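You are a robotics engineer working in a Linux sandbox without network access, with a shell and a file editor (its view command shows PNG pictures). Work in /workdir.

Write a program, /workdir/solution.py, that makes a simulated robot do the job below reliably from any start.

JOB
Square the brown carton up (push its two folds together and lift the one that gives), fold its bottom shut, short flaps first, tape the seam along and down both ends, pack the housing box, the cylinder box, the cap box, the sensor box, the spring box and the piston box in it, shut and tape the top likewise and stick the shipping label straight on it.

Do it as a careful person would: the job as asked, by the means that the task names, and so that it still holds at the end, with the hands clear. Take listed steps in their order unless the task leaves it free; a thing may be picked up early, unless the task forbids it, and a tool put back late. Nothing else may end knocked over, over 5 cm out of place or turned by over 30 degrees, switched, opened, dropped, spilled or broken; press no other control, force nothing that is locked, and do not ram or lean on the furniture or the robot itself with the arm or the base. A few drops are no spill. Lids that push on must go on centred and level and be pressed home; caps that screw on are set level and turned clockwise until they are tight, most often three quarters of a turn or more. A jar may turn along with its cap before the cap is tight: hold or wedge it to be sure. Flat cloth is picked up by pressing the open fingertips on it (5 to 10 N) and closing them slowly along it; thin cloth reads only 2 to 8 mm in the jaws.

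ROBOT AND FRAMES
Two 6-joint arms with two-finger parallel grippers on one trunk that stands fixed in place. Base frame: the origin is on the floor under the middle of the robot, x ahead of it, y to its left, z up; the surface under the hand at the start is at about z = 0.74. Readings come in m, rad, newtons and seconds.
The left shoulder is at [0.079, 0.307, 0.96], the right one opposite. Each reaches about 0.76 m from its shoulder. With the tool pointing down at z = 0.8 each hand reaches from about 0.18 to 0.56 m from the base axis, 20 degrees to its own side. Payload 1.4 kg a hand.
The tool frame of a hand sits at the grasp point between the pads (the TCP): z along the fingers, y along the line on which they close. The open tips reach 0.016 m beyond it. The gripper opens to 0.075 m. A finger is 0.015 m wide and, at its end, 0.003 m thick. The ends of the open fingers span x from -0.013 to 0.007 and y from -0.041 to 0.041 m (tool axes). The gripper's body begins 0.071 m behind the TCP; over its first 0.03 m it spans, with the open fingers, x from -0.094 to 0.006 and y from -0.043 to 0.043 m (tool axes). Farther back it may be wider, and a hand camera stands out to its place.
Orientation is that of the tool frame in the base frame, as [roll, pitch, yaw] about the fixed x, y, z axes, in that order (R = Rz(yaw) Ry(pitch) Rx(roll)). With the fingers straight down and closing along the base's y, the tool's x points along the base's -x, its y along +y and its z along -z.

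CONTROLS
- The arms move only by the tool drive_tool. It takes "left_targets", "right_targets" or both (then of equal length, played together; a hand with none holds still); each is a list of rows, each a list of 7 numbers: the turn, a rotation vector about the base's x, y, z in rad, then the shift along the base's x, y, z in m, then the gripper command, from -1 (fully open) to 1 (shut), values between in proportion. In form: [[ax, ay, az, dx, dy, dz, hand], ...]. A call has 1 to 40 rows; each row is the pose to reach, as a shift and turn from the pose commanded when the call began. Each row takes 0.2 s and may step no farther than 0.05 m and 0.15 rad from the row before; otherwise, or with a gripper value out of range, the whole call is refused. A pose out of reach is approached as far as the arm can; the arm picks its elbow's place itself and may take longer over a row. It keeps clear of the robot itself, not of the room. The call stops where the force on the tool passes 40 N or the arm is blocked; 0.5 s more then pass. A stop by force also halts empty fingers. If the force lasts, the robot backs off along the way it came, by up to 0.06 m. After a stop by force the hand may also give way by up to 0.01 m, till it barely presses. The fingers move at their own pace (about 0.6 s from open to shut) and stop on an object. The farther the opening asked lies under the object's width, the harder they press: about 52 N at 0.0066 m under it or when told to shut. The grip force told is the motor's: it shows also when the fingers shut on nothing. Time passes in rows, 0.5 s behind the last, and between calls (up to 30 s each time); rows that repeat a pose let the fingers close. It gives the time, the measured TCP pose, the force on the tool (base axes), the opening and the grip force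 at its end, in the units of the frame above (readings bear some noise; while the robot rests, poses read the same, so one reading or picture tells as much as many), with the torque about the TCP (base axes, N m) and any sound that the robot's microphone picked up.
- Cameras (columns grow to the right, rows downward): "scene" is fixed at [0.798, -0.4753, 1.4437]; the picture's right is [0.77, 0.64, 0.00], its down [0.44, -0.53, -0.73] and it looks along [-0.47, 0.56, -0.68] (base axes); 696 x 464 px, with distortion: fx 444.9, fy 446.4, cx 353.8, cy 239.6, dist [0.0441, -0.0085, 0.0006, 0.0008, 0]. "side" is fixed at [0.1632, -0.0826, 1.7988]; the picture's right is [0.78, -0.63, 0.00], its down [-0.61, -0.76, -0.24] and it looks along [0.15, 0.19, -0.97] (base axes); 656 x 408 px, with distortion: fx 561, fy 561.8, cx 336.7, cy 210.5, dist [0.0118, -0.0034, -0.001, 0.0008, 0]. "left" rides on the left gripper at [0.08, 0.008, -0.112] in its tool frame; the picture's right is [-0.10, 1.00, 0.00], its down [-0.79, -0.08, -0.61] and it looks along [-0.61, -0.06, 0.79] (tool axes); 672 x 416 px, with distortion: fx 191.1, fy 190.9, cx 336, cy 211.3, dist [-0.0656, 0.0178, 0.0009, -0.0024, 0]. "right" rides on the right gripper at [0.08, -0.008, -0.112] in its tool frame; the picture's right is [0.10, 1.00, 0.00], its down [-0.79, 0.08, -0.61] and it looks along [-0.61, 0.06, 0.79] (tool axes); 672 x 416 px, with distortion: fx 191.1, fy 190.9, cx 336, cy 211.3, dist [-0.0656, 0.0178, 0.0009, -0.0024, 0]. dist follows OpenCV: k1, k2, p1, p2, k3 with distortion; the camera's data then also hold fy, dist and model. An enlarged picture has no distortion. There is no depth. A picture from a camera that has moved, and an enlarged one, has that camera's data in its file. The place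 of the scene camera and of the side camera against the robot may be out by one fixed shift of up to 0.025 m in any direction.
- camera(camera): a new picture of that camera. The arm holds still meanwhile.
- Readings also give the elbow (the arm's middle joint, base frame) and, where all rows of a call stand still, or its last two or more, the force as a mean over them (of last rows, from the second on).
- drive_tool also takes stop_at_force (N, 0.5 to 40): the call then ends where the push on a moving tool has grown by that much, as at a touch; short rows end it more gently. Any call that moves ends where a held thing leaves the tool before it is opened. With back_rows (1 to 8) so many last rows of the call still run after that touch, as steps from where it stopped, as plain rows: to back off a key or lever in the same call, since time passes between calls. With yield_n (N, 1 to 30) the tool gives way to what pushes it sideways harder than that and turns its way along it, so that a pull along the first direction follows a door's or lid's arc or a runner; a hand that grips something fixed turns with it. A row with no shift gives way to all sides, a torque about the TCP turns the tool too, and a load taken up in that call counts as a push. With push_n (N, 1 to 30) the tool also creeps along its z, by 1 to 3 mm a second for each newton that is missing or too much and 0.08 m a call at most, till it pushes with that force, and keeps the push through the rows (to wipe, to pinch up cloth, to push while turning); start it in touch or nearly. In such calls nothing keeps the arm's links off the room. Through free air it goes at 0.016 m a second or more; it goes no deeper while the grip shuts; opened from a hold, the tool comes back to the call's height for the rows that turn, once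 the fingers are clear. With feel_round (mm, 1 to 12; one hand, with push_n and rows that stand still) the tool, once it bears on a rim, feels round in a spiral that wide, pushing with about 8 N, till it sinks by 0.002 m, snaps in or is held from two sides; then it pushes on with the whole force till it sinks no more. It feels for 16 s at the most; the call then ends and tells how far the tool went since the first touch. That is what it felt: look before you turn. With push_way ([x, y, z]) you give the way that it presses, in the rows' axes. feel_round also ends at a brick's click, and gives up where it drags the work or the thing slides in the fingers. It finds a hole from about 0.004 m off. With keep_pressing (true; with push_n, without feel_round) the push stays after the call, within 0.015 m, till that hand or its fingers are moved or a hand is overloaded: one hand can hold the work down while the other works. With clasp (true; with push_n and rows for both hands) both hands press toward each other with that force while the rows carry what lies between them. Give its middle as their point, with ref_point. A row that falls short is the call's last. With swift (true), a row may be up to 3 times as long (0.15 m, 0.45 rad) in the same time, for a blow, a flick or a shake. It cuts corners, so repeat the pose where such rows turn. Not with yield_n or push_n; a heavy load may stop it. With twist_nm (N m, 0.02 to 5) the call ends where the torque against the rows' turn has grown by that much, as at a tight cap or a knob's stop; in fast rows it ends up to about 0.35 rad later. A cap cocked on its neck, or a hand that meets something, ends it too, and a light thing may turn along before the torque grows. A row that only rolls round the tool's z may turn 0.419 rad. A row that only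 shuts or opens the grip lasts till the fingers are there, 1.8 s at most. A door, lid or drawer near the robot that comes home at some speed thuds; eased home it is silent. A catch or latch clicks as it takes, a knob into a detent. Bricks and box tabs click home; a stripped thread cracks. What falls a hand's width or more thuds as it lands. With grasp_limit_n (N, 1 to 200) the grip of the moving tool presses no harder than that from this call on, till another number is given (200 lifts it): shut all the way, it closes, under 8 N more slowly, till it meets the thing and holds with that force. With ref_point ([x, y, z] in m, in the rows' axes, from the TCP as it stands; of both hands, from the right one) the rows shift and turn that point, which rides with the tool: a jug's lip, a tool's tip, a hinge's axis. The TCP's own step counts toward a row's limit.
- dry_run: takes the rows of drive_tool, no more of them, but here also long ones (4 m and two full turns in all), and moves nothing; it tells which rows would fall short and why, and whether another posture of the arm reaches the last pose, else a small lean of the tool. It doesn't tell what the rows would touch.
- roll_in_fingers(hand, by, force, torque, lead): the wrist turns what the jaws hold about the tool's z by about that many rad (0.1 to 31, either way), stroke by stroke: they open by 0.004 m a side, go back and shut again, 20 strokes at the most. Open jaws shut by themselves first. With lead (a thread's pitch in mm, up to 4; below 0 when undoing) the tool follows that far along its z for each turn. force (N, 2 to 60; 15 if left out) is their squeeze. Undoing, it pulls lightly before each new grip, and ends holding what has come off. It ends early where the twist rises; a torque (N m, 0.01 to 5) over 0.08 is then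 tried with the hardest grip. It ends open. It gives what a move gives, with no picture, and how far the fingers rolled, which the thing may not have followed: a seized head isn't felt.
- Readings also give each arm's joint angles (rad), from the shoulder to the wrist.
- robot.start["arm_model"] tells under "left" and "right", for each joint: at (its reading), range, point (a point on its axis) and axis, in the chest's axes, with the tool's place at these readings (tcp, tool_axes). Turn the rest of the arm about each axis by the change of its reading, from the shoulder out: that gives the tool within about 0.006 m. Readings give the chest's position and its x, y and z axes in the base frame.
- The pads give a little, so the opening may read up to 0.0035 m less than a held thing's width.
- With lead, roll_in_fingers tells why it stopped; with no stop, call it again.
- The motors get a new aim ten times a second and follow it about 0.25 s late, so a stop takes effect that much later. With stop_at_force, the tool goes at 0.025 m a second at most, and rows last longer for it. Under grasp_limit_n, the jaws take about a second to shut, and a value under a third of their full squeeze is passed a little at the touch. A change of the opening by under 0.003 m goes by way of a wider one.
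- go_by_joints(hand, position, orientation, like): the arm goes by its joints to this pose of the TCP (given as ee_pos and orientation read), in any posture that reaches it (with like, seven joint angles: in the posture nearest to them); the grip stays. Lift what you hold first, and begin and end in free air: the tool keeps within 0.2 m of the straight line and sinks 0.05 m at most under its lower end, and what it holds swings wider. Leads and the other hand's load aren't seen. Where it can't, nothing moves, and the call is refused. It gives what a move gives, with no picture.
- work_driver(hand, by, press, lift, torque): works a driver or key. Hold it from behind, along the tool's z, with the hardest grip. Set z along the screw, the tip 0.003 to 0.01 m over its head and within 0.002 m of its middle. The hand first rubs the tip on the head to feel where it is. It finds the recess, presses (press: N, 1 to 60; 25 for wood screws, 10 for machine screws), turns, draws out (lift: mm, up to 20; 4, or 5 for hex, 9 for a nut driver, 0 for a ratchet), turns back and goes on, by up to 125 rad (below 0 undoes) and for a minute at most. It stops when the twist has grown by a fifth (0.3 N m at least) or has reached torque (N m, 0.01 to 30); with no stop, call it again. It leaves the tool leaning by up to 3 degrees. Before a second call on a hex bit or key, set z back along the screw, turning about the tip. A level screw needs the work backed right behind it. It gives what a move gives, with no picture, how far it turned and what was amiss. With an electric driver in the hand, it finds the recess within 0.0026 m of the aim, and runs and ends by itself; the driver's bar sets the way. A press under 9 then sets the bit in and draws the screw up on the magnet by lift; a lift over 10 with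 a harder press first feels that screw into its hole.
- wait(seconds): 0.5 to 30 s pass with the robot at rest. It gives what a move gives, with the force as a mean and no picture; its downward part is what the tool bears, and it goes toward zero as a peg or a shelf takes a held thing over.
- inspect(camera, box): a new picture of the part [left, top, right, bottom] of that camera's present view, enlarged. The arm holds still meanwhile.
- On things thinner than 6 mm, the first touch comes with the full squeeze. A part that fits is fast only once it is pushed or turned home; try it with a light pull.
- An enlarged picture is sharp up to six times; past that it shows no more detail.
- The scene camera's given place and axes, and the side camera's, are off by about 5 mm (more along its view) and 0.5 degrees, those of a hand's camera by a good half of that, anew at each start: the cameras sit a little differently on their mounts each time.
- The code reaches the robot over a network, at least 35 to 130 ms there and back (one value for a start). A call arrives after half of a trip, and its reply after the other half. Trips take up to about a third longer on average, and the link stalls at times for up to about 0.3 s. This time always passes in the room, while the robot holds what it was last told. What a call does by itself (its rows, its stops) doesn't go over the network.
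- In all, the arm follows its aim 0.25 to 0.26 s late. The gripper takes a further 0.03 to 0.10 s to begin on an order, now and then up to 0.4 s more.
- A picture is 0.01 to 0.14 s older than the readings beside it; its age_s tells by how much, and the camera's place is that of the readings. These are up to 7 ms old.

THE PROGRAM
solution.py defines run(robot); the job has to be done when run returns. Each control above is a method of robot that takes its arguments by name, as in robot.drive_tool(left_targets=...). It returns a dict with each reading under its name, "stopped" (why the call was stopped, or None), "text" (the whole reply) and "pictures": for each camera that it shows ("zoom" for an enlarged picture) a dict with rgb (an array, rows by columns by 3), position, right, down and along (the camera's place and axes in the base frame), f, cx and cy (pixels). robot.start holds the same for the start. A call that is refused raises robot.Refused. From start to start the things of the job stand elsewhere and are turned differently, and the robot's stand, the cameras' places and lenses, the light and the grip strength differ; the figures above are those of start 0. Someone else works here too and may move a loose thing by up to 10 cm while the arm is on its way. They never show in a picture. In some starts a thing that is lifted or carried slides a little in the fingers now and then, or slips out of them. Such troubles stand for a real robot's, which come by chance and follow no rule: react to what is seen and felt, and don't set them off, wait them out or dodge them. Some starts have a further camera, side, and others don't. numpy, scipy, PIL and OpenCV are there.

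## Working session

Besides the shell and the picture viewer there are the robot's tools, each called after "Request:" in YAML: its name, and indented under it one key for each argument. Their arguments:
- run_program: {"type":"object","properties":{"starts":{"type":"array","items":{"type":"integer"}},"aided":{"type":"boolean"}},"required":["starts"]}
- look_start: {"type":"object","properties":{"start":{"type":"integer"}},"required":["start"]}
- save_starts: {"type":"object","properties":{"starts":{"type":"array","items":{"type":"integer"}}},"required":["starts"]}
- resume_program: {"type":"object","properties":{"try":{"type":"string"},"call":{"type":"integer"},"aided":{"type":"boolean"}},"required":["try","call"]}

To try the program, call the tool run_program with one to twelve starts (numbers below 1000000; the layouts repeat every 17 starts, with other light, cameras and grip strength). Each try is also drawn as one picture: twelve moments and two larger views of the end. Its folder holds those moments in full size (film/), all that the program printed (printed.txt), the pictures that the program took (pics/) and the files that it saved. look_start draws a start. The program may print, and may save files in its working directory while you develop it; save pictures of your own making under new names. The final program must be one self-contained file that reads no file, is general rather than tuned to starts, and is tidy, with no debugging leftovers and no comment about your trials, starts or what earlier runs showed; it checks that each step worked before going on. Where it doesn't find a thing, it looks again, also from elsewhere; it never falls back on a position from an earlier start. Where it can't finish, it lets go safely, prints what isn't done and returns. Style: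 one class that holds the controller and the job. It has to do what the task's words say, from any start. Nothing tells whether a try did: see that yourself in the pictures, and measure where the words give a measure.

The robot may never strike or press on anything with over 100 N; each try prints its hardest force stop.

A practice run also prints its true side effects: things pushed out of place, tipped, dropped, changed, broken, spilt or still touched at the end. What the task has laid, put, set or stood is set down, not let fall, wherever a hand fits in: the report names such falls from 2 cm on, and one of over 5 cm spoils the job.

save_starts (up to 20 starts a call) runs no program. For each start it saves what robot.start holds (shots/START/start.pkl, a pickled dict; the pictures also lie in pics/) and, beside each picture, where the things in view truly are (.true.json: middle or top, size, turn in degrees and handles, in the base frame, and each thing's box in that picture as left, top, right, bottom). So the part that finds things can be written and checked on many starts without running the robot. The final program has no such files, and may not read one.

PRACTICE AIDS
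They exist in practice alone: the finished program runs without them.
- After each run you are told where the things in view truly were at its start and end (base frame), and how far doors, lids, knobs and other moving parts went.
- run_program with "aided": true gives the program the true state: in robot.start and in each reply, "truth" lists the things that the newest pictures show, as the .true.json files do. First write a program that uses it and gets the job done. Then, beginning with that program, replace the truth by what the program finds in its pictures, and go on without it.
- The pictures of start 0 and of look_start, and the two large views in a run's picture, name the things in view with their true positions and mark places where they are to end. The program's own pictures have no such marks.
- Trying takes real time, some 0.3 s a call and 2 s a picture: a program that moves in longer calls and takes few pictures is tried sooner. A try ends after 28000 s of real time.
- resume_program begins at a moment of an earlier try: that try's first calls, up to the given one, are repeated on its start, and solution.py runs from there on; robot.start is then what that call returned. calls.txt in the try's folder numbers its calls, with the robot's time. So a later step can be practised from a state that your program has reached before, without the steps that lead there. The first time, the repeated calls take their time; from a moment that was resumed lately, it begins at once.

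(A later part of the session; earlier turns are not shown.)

```bash
cd /workdir && wc -l src/*.py && cat solution.py && ls runs | tail -20
```

```text
   96 src/a_geom.py
  104 src/b_arm.py
  431 src/c_vision.py
   94 src/d_aims.py
  140 src/e_moves.py
  301 src/f_core.py
  113 src/g_survey.py
  110 src/h_carton.py
 1389 total
import sys; sys.path.insert(0,'/workdir')
from dev import *
def run(robot):
    d=Dev(robot,'/workdir/runs/050_start22/state_square_up.pkl'); d.chunk=5
    def after():
        t=d.true_carton()
        if t: d.log('     ',*[f3(turn(Z,-t[1])@(p+R@CORNER-t[0]-d.gauge)*1e3,0) for p,R in map(d.true_pose,HANDS)])
    d.after=after
    d.stages('stand_up')
047_start161
047_start2
048_start0
048_start1
048_start12
048_start13
048_start14
048_start16
048_start3
048_start4
048_start5
048_start6
048_start7
048_start9
049_start17
049_start22
049_start30
050_start17
050_start22
050_start30
```

```bash
cd /workdir && cat src/d_aims.py src/e_moves.py
```

```text
# ---------------------------------------------------------------- what the hands aim for

# What a hand carries: its balls, its weight and its centre of gravity, in the tool frame.
Load = namedtuple("Load", "balls weight centre")
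NO_LOAD = Load(np.zeros((0, 4)), 0, ZERO)

# A true pose of the tool, its opening, the force that it exerts at a point of its own frame, and a torque.
Aim = namedtuple("Aim", "pos rot opening force at torque load", defaults=(0, ZERO, TIP, ZERO, NO_LOAD))

# Aims that the hands reach together, at `pace` metres a row, and keep for `hold` rows;
# `grips` is the width of what they must then have between their fingers.
Step = namedtuple("Step", "left right pace hold grips", defaults=(None, None, 0.03, 0, None))

# A function that gives steps in the frame of a site, and its arguments' least, best and greatest values.
Recipe = namedtuple("Recipe", "steps choices")
Plan = namedtuple("Plan", "margin site steps costs")

# An arm as balls: the hand with its load where it truly is, the hand where it is told to go, and the links.
Body = namedtuple("Body", "hand told links")


def rim_balls(carton):
    """Balls round the carton's outline, up to its height, in the frame of its site."""
    corners = np.vstack([part.shape.starts @ part.rot.T + part.pos for part in carton._replace(site=ZERO).parts()])
    hull = cv2.approxPolyDP(cv2.convexHull(corners[:, :2].astype(np.float32)), 0.002, True)[:, 0]
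    return np.array([(*point, z, 0.005) for point in np.vstack(np.linspace(hull, np.roll(hull, 1, 0), 12))
                     for z in np.arange(TABLE + 0.003, min(corners[:, 2].max(), TABLE + 0.04), 0.03)])


def touching(point, rot, opening=0, force=ZERO, at=TIP, torque=ZERO, load=NO_LOAD):
    """The aim that brings the tool's point `at` to the given point."""
    return Aim(point - rot @ at, rot, opening, force, at, torque, load)


def shifted(aim, by, **changes):
    """The aim moved aside, exerting no force."""
    return aim._replace(**{"pos": aim.pos + by, "force": ZERO, "torque": ZERO, **changes})


def blend(start, end, share):
    pos, force, at, torque = (getattr(start, name) * (1 - share) + getattr(end, name) * share
                              for name in ("pos", "force", "at", "torque"))
    rot = from_rotvec(share * to_rotvec(end.rot @ start.rot.T)) @ start.rot
    return Aim(pos, rot, end.opening, force, at, torque, end.load)


def aims_of(step):
    return {hand: aim for hand, aim in zip(HANDS, step) if aim}


def at_site(site, steps):
    """Steps given in the frame of a site on the table (x, y, yaw), in the base frame."""
    origin, rot = vec(*site[:2], 0), turn(Z, site[2])
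    return [step._replace(**{hand: aim._replace(pos=origin + rot @ aim.pos, rot=rot @ aim.rot,
                                                force=rot @ aim.force, torque=rot @ aim.torque)
                             for hand, aim in aims_of(step).items()}) for step in steps]


def seen_from(site, other):
    """One site in the frame of another."""
    return vec(*(turn(Z, -site[2])[:2, :2] @ np.subtract(other, site)[:2]), wrap(other[2] - site[2]))


def planes(parts):
    """The parts' faces in the base frame: their normals, their offsets and where each part's begin."""
    normals = [part.shape.normals @ part.rot.T for part in parts]
    return (np.vstack(normals), np.concatenate([part.shape.offsets + n @ part.pos for part, n in zip(parts, normals)]),
            np.cumsum([0] + [len(n) for n in normals[:-1]]))


def gap(balls, solids):
    """A lower bound of the distance between balls and the solids with these planes."""
    normals, offsets, starts = solids
    return (np.maximum.reduceat(balls[:, :3] @ normals.T - offsets, starts, axis=1) - balls[:, 3:]).min()


BEAM = Part(block(-0.13, 0.13, -0.46, 0.46, 0.86, 0.9), np.zeros(3), np.eye(3), "")
POLE = Part(disc(0, 0, 0.01, 0, 2), np.zeros(3), np.eye(3), "")
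STAND = planes([BEAM, POLE])
TABLE_TOP = Part(block(-1, 2, -2, 2, 0, TABLE - 0.02), np.zeros(3), np.eye(3), "")
EASE = 0.012
PARKED = vec(-0.25, -0.1, 1.9, 1.34, 1.57, -0.25)
OVER_MIDDLE = [(0.9, 0.45, 1.3, 1.3, 1.57, 0.9), (1.0, 0.5, 1.4, 1.3, 2.2, 0.3), (0.8, 0.5, 1.3, 1.2, 1.7, -1.5),
               (-0.2, -0.4, 2.7, 0.0, 0.8, -0.7), (0.5, 0.2, 2.3, -0.2, 0.9, 1.0), (-0.1, 0.4, 2.0, 1.2, 1.1, 0.8)]
OVER_SIDE = [(-0.25, 0.0, 1.75, 1.35, 1.57, 0.1), (-0.2, -0.1, 1.9, 1.3, 1.7, 1.7), (0.1, -0.2, 2.5, 0.5, 2.3, -1.0)]

# How far the readings may be out. An arm: its joints' zeros, its camera's mount and its own mount.
ARM_DOUBT = np.repeat([0.015, 0.05, 0.0012, 0.005, 0.006, 0.007], 3)
CAMERA_DOUBT = np.repeat([0.02, 0.01], 3)
VIEW_DOUBT = np.repeat([0.0008, 0.003], 3)
PLACE_DOUBT = vec(0.03, 0.03, 10)


# ---------------------------------------------------------------- recipes
# In the frame of the carton's site x runs along the carton to the right and y away from the robot.

def leaning(along, away, x):
    """A tool that points down, then by one angle along x and by another away from the robot."""
    return turn(X, away) @ frame(sin(along) * X - cos(along) * Z, x=x)


def watching(height):
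    """Each hand turns its camera to a point at this height from its own side."""
    def steps(*choice):
        aims = []
        for side, (around, above, distance) in ((1, choice[:3]), (-1, choice[3:])):
            back = cos(above) * heading(side * around) + sin(above) * Z
            rot = frame(-back, x=heading(side * (around + 90))) @ turn(Y, 10)
            aims.append(touching(height * Z + distance * back, rot, WIDE, at=EYE))
        return [Step(*aims)]

    return Recipe(steps, [(70, 115, 180), (25, 42, 65), (0.33, 0.4, 0.48)] * 2)


def carrying(take, give, shift, friction=0.0):
    """Takes hold as one recipe says, goes to another site and lets go as another says, backwards."""
    def steps(*choice):
        first, last = take.steps(*choice), give.steps(*choice)
        way = first[-1:]
        for share in np.linspace(0, 1, 4 + int(abs(shift[2]) / 15))[1:]:
            aims = {hand: blend(aim, getattr(last[-1], hand), share) for hand, aim in aims_of(first[-1]).items()}
            for hand, aim in aims_of(*at_site(share * shift, [Step(**aims)])).items():
                aims[hand] = aim._replace(force=aim.force + friction * unit(aim.pos - getattr(way[-1], hand).pos))
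            way.append(Step(**aims, pace=0.01, hold=2 * int(share)))
        return first + way[1:] + at_site(shift, [later._replace(**aims_of(step), grips=None)
                                                 for step, later in zip(last[::-1], last[-1:] + last[::-1])])

    return Recipe(steps, take.choices)


def pressing():
    """Both hands press on the flat carton, so that it slides along with them."""
    def steps(*choice):
        def both(height, force, **how):
            return Step(*(touching(vec(x, y, TABLE + height), leaning(along, away, heading(yaw)), 0, -force * Z)
                          for x, y, along, away, yaw in (choice[:5], choice[5:])), **how)

        return [both(0.1, 0), both(0.025, 0), both(0.008, 4, pace=0.005, hold=1)]

    return Recipe(steps, [(-0.08, -0.05, 0.02), (-0.04, 0, 0.04), (-15, 15, 35), (-10, 10, 40), (-150, -90, -30),
                          (0.13, 0.19, 0.23), (-0.04, 0, 0.04), (-35, -15, 15), (-10, 10, 40), (-150, -90, -30)])


def squaring():
    """The shut fingertips push the folds together; the right one lifts its fold over to the crease's stop."""
    def steps(aside, spare, lean_left, lean_right):
        def left(back=0.0, up=0.0, force=ZERO):
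            return touching(vec(-END - back, aside, TABLE + 0.0015 + up), leaning(32, lean_left, -Y), 0, force, CORNER)

        def right(angle, radius=0.15, force=0):
            return touching(vec(0.111 + radius * cos(angle), aside, TABLE + 0.004 + radius * sin(angle)),
                            leaning(-32, lean_right, -Y), 0, -force * X, CORNER)

        beside = right(0, 0.152 + spare)
        return [Step(left(spare, 0.1), shifted(beside, 0.1 * Z)), Step(left(spare, 0.02), shifted(beside, 0.02 * Z)),
                Step(left(spare, 0, -2 * Z), beside, 0.005), Step(left(0, 0, 2 * X - 4 * Z), right(0, force=2), 0.005),
                *(Step(left(0, 0, force * X - 6 * Z), right(angle, force=force), 0.008)
                  for angle, force in ((0, 14), (15, 13), (30, 8), (45, 5.5), (60, 4), (80, 3), (105, 2))),
                Step(left(0.01, 0.05), right(108, 0.147)), Step(left(0.12, 0.2)),
                *(Step(None, right(angle, radius), 0.008, hold) for angle, radius, hold in
                  ((125, 0.145, 0), (140, 0.145, 0), (155, 0.145, 4), (140, 0.154, 0), (120, 0.16, 0),
                   (100, 0.166, 0), (75, 0.174, 0), (65, 0.21, 0)))]

    return Recipe(steps, [(-0.035, -0.005, 0.03), (0.008, 0.015, 0.016), (-5, 0, 35), (-5, 0, 35)])


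def rolling(depth, height, near, above, skew=0.0):
    """Clasps the ends off centre and lifts, so that the carton tips a quarter turn away from the robot.

    `depth` and `height` are the carton's half sizes; the clasp is `near` and `above` from its middle.
    """
    def steps(along_left, along_right, lean_left, lean_right):
        def both(point, spare, **how):
            aims = []
            for side, along, lean in ((-1, along_left, lean_left), (1, along_right, lean_right)):
                rot = leaning(-side * along, lean, -Y - 0.42 * side * X)
                aims.append(touching(point + side * (END + 0.002 + spare) * X + side * skew * lift(point), rot, 0,
                                     ZERO if spare else vec(-4.5 * side, 0, 0.45), CORNER))
            return Step(*aims, **how)

        def lift(point):
            return Z if point[1] == start[1] else Y

        start, end = vec(0, -near, TABLE + height + above), vec(0, above, TABLE + depth + near)
        apex = vec(0, above, TABLE + np.hypot(depth + near, height + above) + 0.012)
        return [both(start + 0.11 * Z, 0.04), both(start, 0.025), both(start, 0, pace=0.005, hold=2),
                both(apex, 0, pace=0.005, hold=4), both(end, 0, pace=0.005, hold=3),
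                both(end, 0.025, pace=0.01), both(end + 0.06 * Z, 0.05)]

    return Recipe(steps, [(28, 36, 45), (28, 36, 45), (0, 25, 55), (0, 25, 55)])


ROLL_UP = rolling(RIM, FLANK, 0.035, -0.003, 0.004)


def pinching(corner):
    """Both hands pinch the upright short flaps of the tube."""
    def steps(*leans):
        def both(height, opening, **how):
            return Step(*(Aim(vec(side * (END - CARD / 2), 0, TABLE + RIM + SHORT_HINGE + FLAP + height),
                              turn(Z, corner - 90) @ leaning(0, lean, -Y), opening)
                          for side, lean in zip((-1, 1), leans)), **how)

        return [both(0.035, 0.04), both(-0.013, 0.04, pace=0.015), both(-0.013, 0, hold=4, grips=CARD),
                both(-0.009, 0)]

    return Recipe(steps, [(0, 15, 45), (0, 15, 45)])


def on_short_flap(side, centre, angle, lean, force=0, aside=0.0):
    """The open fingertips on the outside of a short flap that is folded by this angle."""
    inward, radius = -side * X, np.interp(angle, (30, 110, 150), (0.062, 0.04, 0.05))
    normal = sin(angle) * Z - cos(angle) * inward
    point = (vec(side * (END - CARD / 2), aside, centre + SHORT_HINGE)
             + radius * (sin(angle) * inward + cos(angle) * Z) + CARD / 2 * normal)
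    rot = leaning(-side * np.interp(angle, (110, 150, 175), (35, 22, 4)), lean, -inward)
    return touching(point, rot, 0.05, -force * normal, CORNER)


def tucking_bottom():
    """Bends both short flaps so far into the tube that they spring back level."""
    def steps(*leans):
        def both(angle, force=0, up=0.0, **how):
            aims = (on_short_flap(side, TABLE + RIM, angle, lean, force) for side, lean in zip((-1, 1), leans))
            return Step(*(aim._replace(pos=aim.pos + up * Z) for aim in aims), **how)

        return [both(-25, up=0.04), both(-20), *(both(angle, 4, pace=0.008) for angle in range(10, 170, 20)),
                both(170, 4, pace=0.008, hold=8), *(both(angle, pace=0.015) for angle in (150, 120, 80)),
                both(40, up=0.05)]

    return Recipe(steps, [(-5, 3, 9), (-5, 3, 9)])
```

```bash
cd /workdir && cat src/f_core.py src/h_carton.py
```

```text
class Packer:
    """Controls the robot and does the job."""

    def __init__(self, robot):
        self.robot = robot
        self.readings = robot.start
        self.heard = []
        self.cameras = {name: picture for name, picture in robot.start["pictures"].items() if name != "zoom"}
        self.errors = {name: np.zeros(18 if name in HANDS else 6) for name in self.cameras}
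        self.casts = {}
        self.places = {}
        self.carton = None
        self.room = self.table = np.full(FLOOR.shape[:2], 1, np.float32)
        self.sent = {hand: self.read_pose(hand) for hand in HANDS}
        self.aims = {hand: Aim(*self.sent[hand], WIDE) for hand in HANDS}
        self.drag = {hand: np.zeros(6) for hand in HANDS}

    # ------------------------------------------------------------ readings

    def call(self, control, **arguments):
        reply = getattr(self.robot, control)(**arguments)
        if "left_ee_pos" in reply:
            self.readings = reply
        self.heard += re.findall(r"heard: (.*)", reply["text"])
        return reply

    def read_pose(self, hand):
        return (vec(*self.readings[hand + "_ee_pos"]),
                Rotation.from_euler("xyz", self.readings[hand + "_orientation"]).as_matrix())

    def opening(self, hand):
        return self.readings[hand + "_opening"]

    def true_pose(self, hand, read=None, errors=None):
        """Where the tool truly is when its pose reads so."""
        errors = self.errors[hand] if errors is None else errors
        arm = chain(hand, joints_for(hand, *(read or self.read_pose(hand)))[0] + errors[:6])
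        tilt, pivot = from_rotvec(errors[15:18]), vec(0.4, 0, TABLE)
        return pivot + errors[12:15] + tilt @ (arm.tcp - pivot), tilt @ arm.rot

    def joints(self, hand, aim):
        """The joint angles, as they would read, that put the tool truly at the aim, and their room."""
        errors = self.errors[hand]
        tilt, pivot = from_rotvec(-errors[15:18]), vec(0.4, 0, TABLE)
        joints, room = joints_for(hand, pivot + tilt @ (aim.pos - errors[12:15] - pivot), tilt @ aim.rot)
        joints -= errors[:6]
        return joints, min(joint_room(joints), room + 0.1)

    def aim_at(self, hand, joints):
        return Aim(*self.true_pose(hand, chain(hand, vec(*joints))[:2]), self.aims[hand].opening,
                   load=self.aims[hand].load)

    # ------------------------------------------------------------ moving

    def loaded(self, hand, aim):
        """The joint angles to ask for, so that the soft joints bear the load and exert the aim's force."""
        joints = np.clip(self.joints(hand, aim)[0], *JOINT_RANGE.T)
        arm = chain(hand, joints)
        torques = arm.axes @ aim.torque
        for force, point in ((aim.force, aim.at), (aim.load.weight * Z, aim.load.centre)):
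            torques += np.cross(arm.axes, arm.tcp + arm.rot @ point - arm.points) @ force
        return joints + torques / JOINT_STIFFNESS

    def command(self, hand, aim, drag):
        joints = self.loaded(hand, aim) + drag
        return chain(hand, np.clip(joints, JOINT_RANGE[:, 0] + 0.02, JOINT_RANGE[:, 1] - 0.02))[:2]

    def move(self, *steps):
        """Takes the hands through the steps, in as few calls as may be."""
        paths = {hand: [self.aims[hand]] for step in steps for hand in aims_of(step)}
        for index, step in enumerate(steps):
            ends = {hand: (path[-1], getattr(step, hand) or path[-1]) for hand, path in paths.items()}
            count = max(self.rows_between(hand, *ends[hand], step.pace) for hand in paths)
            for hand, (start, end) in ends.items():
                paths[hand] += [blend(start, end, row / count) for row in range(1, count + 1)] + [end] * step.hold
            if step.grips or index == len(steps) - 1:
                for first in range(1, len(paths[hand]), 40):
                    self.drive({hand: path[first:first + 40] for hand, path in paths.items()})
                paths = {hand: path[-1:] for hand, path in paths.items()}
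            for hand in aims_of(step) if step.grips else ():
                if not max(step.grips - 0.006, 0.0004) < self.opening(hand) < step.grips + 0.005:
                    raise RuntimeError(f"the {hand} hand does not hold what it should")

    def rows_between(self, hand, start, end, pace):
        (pos0, rot0), (pos1, rot1) = (self.command(hand, aim, 0) for aim in (start, end))
        return int(max(np.linalg.norm(pos1 - pos0) / pace, np.linalg.norm(to_rotvec(rot1 @ rot0.T)) / 0.12)) + 1

    def drive(self, steps):
        rows, commands = {}, {}
        for hand, path in steps.items():
            commands[hand], before = [], self.joints(hand, self.aims[hand])[0]
            for aim in path:
                joints = self.joints(hand, aim)[0]
                self.drag[hand] = np.clip(self.drag[hand] + 2 * (joints - before), -JOINT_DRAG, JOINT_DRAG)
                commands[hand].append(self.command(hand, aim, self.drag[hand]))
                before = joints
            pos0, rot0 = self.sent[hand]
            rows[hand + "_targets"] = [np.r_[to_rotvec(rot @ rot0.T), pos - pos0, 1 - 2 * aim.opening / WIDE].tolist()
                                       for aim, (pos, rot) in zip(path, commands[hand])]
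        reply = self.call("drive_tool", **rows)
        short = re.search(r"out of reach.*?rows? (\d+)", reply["text"])
        for hand, path in steps.items():
            if reply["stopped"] or short:
                self.sent[hand] = self.read_pose(hand)
                self.aims[hand] = Aim(*self.true_pose(hand), self.aims[hand].opening, load=self.aims[hand].load)
            else:
                self.sent[hand], self.aims[hand] = commands[hand][-1], path[-1]
        if reply["stopped"] or short:
            raise RuntimeError(f"a move ended early ({reply['stopped'] or 'out of reach'})")

    def body(self, hand, aim):
        balls, arm = hand_balls(round(aim.opening, 3)), chain(hand, self.loaded(hand, aim))
        return Body(placed(np.vstack([balls, aim.load.balls]), aim.pos, aim.rot),
                    placed(balls, arm.tcp, arm.rot), link_balls(arm))

    def clearance(self, own, other, solids):
        """The room to spare between one arm's body and the other's, the stand, walls and solids."""
        real = np.vstack([own.hand, own.links])
        least = min(gap(np.vstack([own.hand, own.told, own.links[-3:]]), STAND) - 0.015, gap(real, solids),
                    (on_floor(self.room, real) - real[:, 3]).min())
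        if other:
            least = min(least, apart(real, np.vstack([other.hand, other.links])) - 0.01,
                        apart(own.links, np.vstack(other[1:])) - 0.05, apart(own.told, other.links) - 0.05)
        return least

    def obstacles(self, without=()):
        """The parts of all things that stand on the table."""
        parts = [TABLE_TOP] + (self.carton.parts() if self.carton and "carton" not in without else [])
        for name, place in self.places.items():
            if name not in without and name != "carton":
                parts += THINGS[name].model(*place)
        return parts

    def travel(self, hand, goal):
        """Takes a hand through free air to an aim, round whatever is in the way."""
        solids, other = planes(self.obstacles()), self.body(OTHER[hand], self.aims[OTHER[hand]])
        first, last = (np.clip(self.joints(hand, aim)[0], *JOINT_RANGE.T) for aim in (self.aims[hand], goal))

        def on_the_way(joints):
            return self.aim_at(hand, joints)._replace(opening=goal.opening)

        def spare(joints):
            return self.clearance(self.body(hand, on_the_way(joints)), other, solids)

        def between(stops):
            return np.vstack([np.linspace(a, b, int(np.abs((b - a) * JOINT_LEVER).sum() / 0.04) + 2)[1:]
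                              for a, b in zip(stops, stops[1:])])

        ends = [(joints, min(spare(joints), 0.02) - 0.003) for joints in (first, last)]
        chance = np.random.default_rng(0)
        detours = [[np.clip(first + share * (last - first) + chance.normal(0, size, 6) / np.sqrt(JOINT_LEVER),
                            JOINT_RANGE[:, 0] + 0.05, JOINT_RANGE[:, 1] - 0.05) for share in shares]
                   for size in np.linspace(0.05, 0.4, 250) for shares in ((0.5,), (0.1, 0.9))]
        best = (-np.inf, None)
        for stops in [[]] + detours:
            path, worst = between([first, *stops, last]), 0
            for joints in chance.permutation(path):
                wanted = min(0.02, *(end + 0.1 * np.abs((joints - at) * JOINT_LEVER).sum() for at, end in ends))
                worst = min(worst, spare(joints) - wanted)
                if worst < best[0]:
                    break
            else:
                best = (worst, path)
            if best[0] >= 0:
                break
        if best[0] < -0.022:
            raise RuntimeError(f"there is no free way for the {hand} hand")
        self.move(*(Step(**{hand: aim}, pace=0.04) for aim in [*map(on_the_way, best[1][:-1]), goal]))

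    def park(self, *hands):
        for hand in hands:
            if np.abs(self.joints(hand, self.aims[hand])[0] - PARKED).max() > 0.02:
                self.travel(hand, self.aim_at(hand, PARKED))

    # ------------------------------------------------------------ planning

    def margins(self, steps, solids):
        """For each aim of the steps, the room to spare in the joints and round the arm, in metres."""
        margins, bodies = [], {}
        for step in steps:
            bodies.update({hand: self.body(hand, aim) for hand, aim in aims_of(step).items()})
            for hand, aim in aims_of(step).items():
                room = min(self.joints(hand, aim)[1] - 0.1, joint_room(self.loaded(hand, aim)))
                margins += [0.1 * room, self.clearance(bodies[hand], bodies.get(OTHER[hand]), solids)]
        return margins

    def footing(self, rim, site, solids):
        """The room to spare round a carton's rim at a site, and between its foot and the table's edge."""
        balls = placed(rim, vec(*site[:2], 0), turn(Z, site[2]))
        return [gap(balls, solids), on_floor(self.room, balls).min() - 0.02,
                on_floor(self.table, 0.75 * balls[:, :2] + 0.25 * site[:2]).min()]

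    def plan(self, recipes, site, without=("carton",), roaming=None):
        """Chooses the recipes' arguments, and a site for a `roaming` carton, so that most room is left."""
        solids, rim = planes(self.obstacles(without)), roaming and rim_balls(roaming)
        sites = [(0.15, site[0], 0.65), (-0.4, site[1], 0.4), (-160, site[2], 30)] if roaming else []
        low, best, high = np.transpose(sum((list(recipe.choices) for recipe in recipes), sites))
        liked = 1 + np.clip((best - low) / (high - low), 0.02, 0.98)

        @lru_cache(None)
        def judge(index, place, choice):
            steps = recipes[index].steps(*choice)
            return steps, self.margins(at_site(place, steps), solids)

        def outcome(shares):
            values = iter(low + (shares - 1) * (high - low))
            place = vec(*islice(values, 3)) if roaming else site
            judged = [judge(index, tuple(place), tuple(islice(values, len(recipe.choices))))
                      for index, recipe in enumerate(recipes)]
            margins = sum((margins for _, margins in judged), self.footing(rim, place, solids) * 4 if roaming else [])
            lack = np.maximum(1 - np.array(margins) / EASE, 0)
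            return Plan(min(margins), place, [steps for steps, _ in judged],
                        np.r_[lack * (1 + np.minimum(lack, 3)), 0.7 * (shares - liked)])

        def cost(shares):
            return np.linalg.norm(outcome(shares).costs)

        chance, starts = np.random.default_rng(0), [liked]
        for _ in range(6000 if roaming else 12):
            shares = np.clip(liked + chance.normal(0.1, 0.15, len(liked)), 1.02, 1.98)
            shares[:len(sites)] = chance.uniform(1, 2, len(sites))
            if len(starts) < 120 and (not roaming or min(self.footing(rim, (low + (shares - 1) * (high - low)), solids)) > 0):
                starts.append(shares)
        ends = []
        for shares in sorted(starts, key=cost)[:5 if roaming else 2]:
            ends.append(optimize.least_squares(lambda x: outcome(x).costs, shares, bounds=(1, 2), diff_step=0.002,
                                               x_scale=0.03, ftol=0.003, max_nfev=25).x)
            if cost(ends[-1]) < 1:
                break
        return outcome(min(ends, key=cost))

    # ------------------------------------------------------------ looking

    def camera_pose(self, view, errors):
        pos, rot = view["given"]
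        if view["camera"] not in HANDS:
            return pos + errors[:3], from_rotvec(errors[3:]) @ rot
        (read_pos, read_rot), (true_pos, true_rot) = view["read"], self.true_pose(view["camera"], view["read"], errors)
        return (true_pos + true_rot @ (read_rot.T @ (pos - read_pos) + errors[6:9]),
                true_rot @ from_rotvec(errors[9:12]) @ read_rot.T @ rot)

    def optics(self, camera, picture):
        view = {"camera": camera, "read": camera in HANDS and self.read_pose(camera), "maps": {},
                "given": (vec(*picture["position"]), frame(vec(*picture["along"]), x=vec(*picture["right"]))),
                "focal": vec(picture["f"], picture.get("fy", picture["f"])), "middle": vec(picture["cx"], picture["cy"]),
                "dist": vec(*picture.get("dist", np.zeros(5)))}
        view["pose"] = self.camera_pose(view, self.errors[camera])
        return view

    def develop(self, camera, picture):
        """A picture with its optics, its colours freed of the cast, and a mask of the robot's arms."""
        view = self.optics(camera, picture)
        view["rgb"] = cv2.GaussianBlur(np.asarray(picture["rgb"], np.float32), (0, 0), 0.7)
        logs = np.log(view["rgb"] + 4)
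        tone = np.dstack([logs[..., 0] - logs[..., 1], logs[..., 2] - logs[..., 1], logs.mean(2)])
        if camera not in self.casts:
            self.casts[camera] = colour_cast(view, tone)
        view["tone"] = tone - self.casts[camera]
        height, width = tone.shape[:2]
        grid = np.stack(np.meshgrid(np.arange(2, width, 4), np.arange(2, height, 4)), -1)
        ways, hidden = rays(view, grid), False
        for hand in HANDS:
            balls = np.vstack(self.body(hand, Aim(*self.true_pose(hand), self.opening(hand)))[::2])
            offsets, radii = balls[:, :3] - view["pose"][0], balls[:, 3] + (0.003 if hand == camera else 0.01)
            tangents = (offsets ** 2).sum(1) - radii ** 2
            hidden |= (ways @ offsets[tangents > 0.003].T > np.sqrt(tangents[tangents > 0.003])).any(1)
        if view["pose"][0][0] < 0.2:
            hidden |= first_hits(view["pose"][0], ways, [BEAM])[1] == 0
        view["free"] = cv2.resize(1 - hidden.reshape(grid.shape[:2]).astype(np.float32), (width, height))
        return view

    def look(self, camera):
        return self.develop(camera, self.call("camera", camera=camera)["pictures"][camera])

    def watch(self, point, radius):
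        """Enlarged views of a place from the fixed cameras."""
        views = []
        for camera in sorted(set(self.cameras) - set(HANDS)):
            optics = self.optics(camera, self.cameras[camera])
            half = radius * optics["focal"] / np.linalg.norm(point - optics["pose"][0])
            size = np.shape(self.cameras[camera]["rgb"])[1::-1]
            box = np.clip(project(optics, point) + [-half, half], 0, size).astype(int)
            if (box[1] - box[0] > 0.8 * half).all():
                views.append(self.develop(camera, self.call("inspect", camera=camera, box=box.ravel().tolist())["pictures"]["zoom"]))
        return views

    def find(self, name, views, region, least=0.45):
        """Seeks a thing within a region of FLOOR and gives its place, or None."""
        thing, screens = THINGS[name], self.obstacles([name, "board"])[1:]
        best, merit = None, 0
        for middle in patches(mosaic(views, thing.colour, thing.height) * region, thing.width, region, thing.patches):
            for view in best_views(views, vec(*middle, TABLE + thing.height), 0.02 + 0.7 * thing.width, 3):
                rough = search([view], thing.model, middle, 0.015 + thing.width / 3, thing.yaws, screens,
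                               0.004 + thing.width / 30)
                for score, *guess in rough[rough[:, 0] > max(merit, 0.15)][:2]:
                    place, _, share = fit([view], lambda x: thing.model(*x), guess, PLACE_DOUBT,
                                          (0.012, 0.007, 0.004), screens)
                    if share > least and score * share > merit:
                        best, merit = place, score * share
        return best


    # ------------------------------------------------------------ working on the carton

    def refind(self, views, model, guess, spread, screens, widely):
        """Fits a model that begins with x, y and yaw, seeking it round about if need be: numbers and share."""
        found = [fit(views, model, guess, spread, screens=screens)[::2]]
        middle = np.mean([part.pos for part in model(guess)], 0)
        for view in best_views(views, middle, 0.15, 2) if widely and found[0][1] < 0.8 else ():
            for _, *place in search([view], lambda *site: model(np.r_[site, guess[3:]]), guess[:2], 0.14,
                                    guess[2] + np.arange(-48, 49, 8), screens, 0.01)[:3]:
                found.append(fit(views, model, np.r_[place, guess[3:]], spread, screens=screens)[::2])
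        return max(found, key=lambda result: result[1])

    def fit_carton(self, views, carton, widely):
        def shaped(x):
            return carton._replace(site=x[:3], corner=x[3], upper=x[4:])

        spread = np.r_[PLACE_DOUBT, 0.5 if carton.lower or carton.corner < 5 else 8,
                       np.where(np.abs(carton.upper) < 10, 2, 12)]
        x, share = self.refind(views, lambda x: shaped(x).parts(), np.r_[carton.site, carton.corner, carton.upper],
                               spread, self.obstacles(["carton", "board"])[1:], widely)
        return shaped(x), share

    def see(self, *states):
        """Looks at the carton with all cameras and finds it in the likeliest of these states."""
        x, y, height = states[0].centre()
        self.carton = states[0]
        self.approach(*at_site((x, y, 0), self.steps_for(watching(height), (x, y, 0), ())))
        views = self.watch(states[0].centre(), 0.27) + [self.look(hand) for hand in HANDS]
        for widely in (False, True):
            carton, share = max((self.fit_carton(views, state, widely) for state in states), key=lambda seen: seen[1])
            if share > 0.8:
                break
        if share < 0.55:
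            raise RuntimeError("the carton is not as it should be")
        self.carton = carton
        for name in ("gun", "board"):
            self.update(name, views)

    def update(self, name, views, widely=False):
        """Corrects a thing's place by the views; tells whether they show it."""
        place, share = self.refind(views, lambda x: THINGS[name].model(*x), self.places[name], PLACE_DOUBT,
                                   self.obstacles([name, "board"])[1:], widely)
        if share > 0.65:
            self.places[name] = place
        return share > 0.65

    def approach(self, step):
        """Takes the hands to a step, first the one that would be in the other's way."""
        def room(hand):
            other = OTHER[hand]
            return self.clearance(self.body(hand, getattr(step, hand)), self.body(other, self.aims[other]), STAND)

        for hand in sorted(aims_of(step), key=room, reverse=True):
            self.travel(hand, getattr(step, hand))

    def steps_for(self, recipe, site, without=("carton",)):
        plan = self.plan([recipe], site, without)
        if plan.margin < -0.02:
            raise RuntimeError("there is no room to work")
        return plan.steps[0]

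    def perform(self, recipe):
        """Goes to a recipe's first step, checks from there where the carton is, and goes through the rest."""
        steps = self.steps_for(recipe, self.carton.site)
        self.approach(at_site(self.carton.site, steps)[0])
        seen, share = self.fit_carton([self.look(hand) for hand in HANDS], self.carton, False)
        if share < 0.5 or np.linalg.norm(seen.centre() - self.carton.centre()) > 0.015:
            raise RuntimeError("the carton has moved")
        self.carton = seen
        self.move(*at_site(seen.site, steps))

    def site_for(self, recipes, carton=None):
        """A better site for these recipes than the carton's own, or None if that will do."""
        carton = carton or self.carton
        here = min(self.plan(recipes, carton.site).margin,
                   *self.footing(rim_balls(carton), carton.site, planes(self.obstacles(["carton"]))))
        if here > 0.002:
            return None
        there = self.plan(recipes, carton.site, roaming=carton)
        return there.site if there.margin > here + 0.003 else None

    def square_up(self):
        recipes = [squaring(), ROLL_UP, pinching(90)]
        for _ in range(3):
            if (site := self.site_for(recipes)) is not None:
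                self.perform(carrying(pressing(), pressing(), seen_from(self.carton.site, site), 1.8))
                self.see(self.carton._replace(site=site), self.carton)
            else:
                break
        self.perform(squaring())
        self.see(self.carton._replace(corner=88), self.carton._replace(corner=35), self.carton)
        if self.carton.corner < 70:
            raise RuntimeError("the carton did not open")

    def stand_up(self):
        self.perform(ROLL_UP)
        self.see(*(self.carton._replace(lying=False, corner=corner) for corner in (85, 65)), self.carton)
        if self.carton.lying:
            raise RuntimeError("the carton did not stand up")

    def tuck_bottom(self):
        square = self.carton._replace(corner=90)
        site = self.plan([tucking_bottom(), pinching(90)], square.site, roaming=square).site
        self.perform(carrying(pinching(self.carton.corner), pinching(92), seen_from(square.site, site)))
        self.see(square._replace(site=site), self.carton)
        self.perform(tucking_bottom())
        self.see(self.carton._replace(upper=(90, 0, 90, 0)))
        if min(self.carton.upper[::2]) < 80:
            raise RuntimeError("the short flaps did not stay down")
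```

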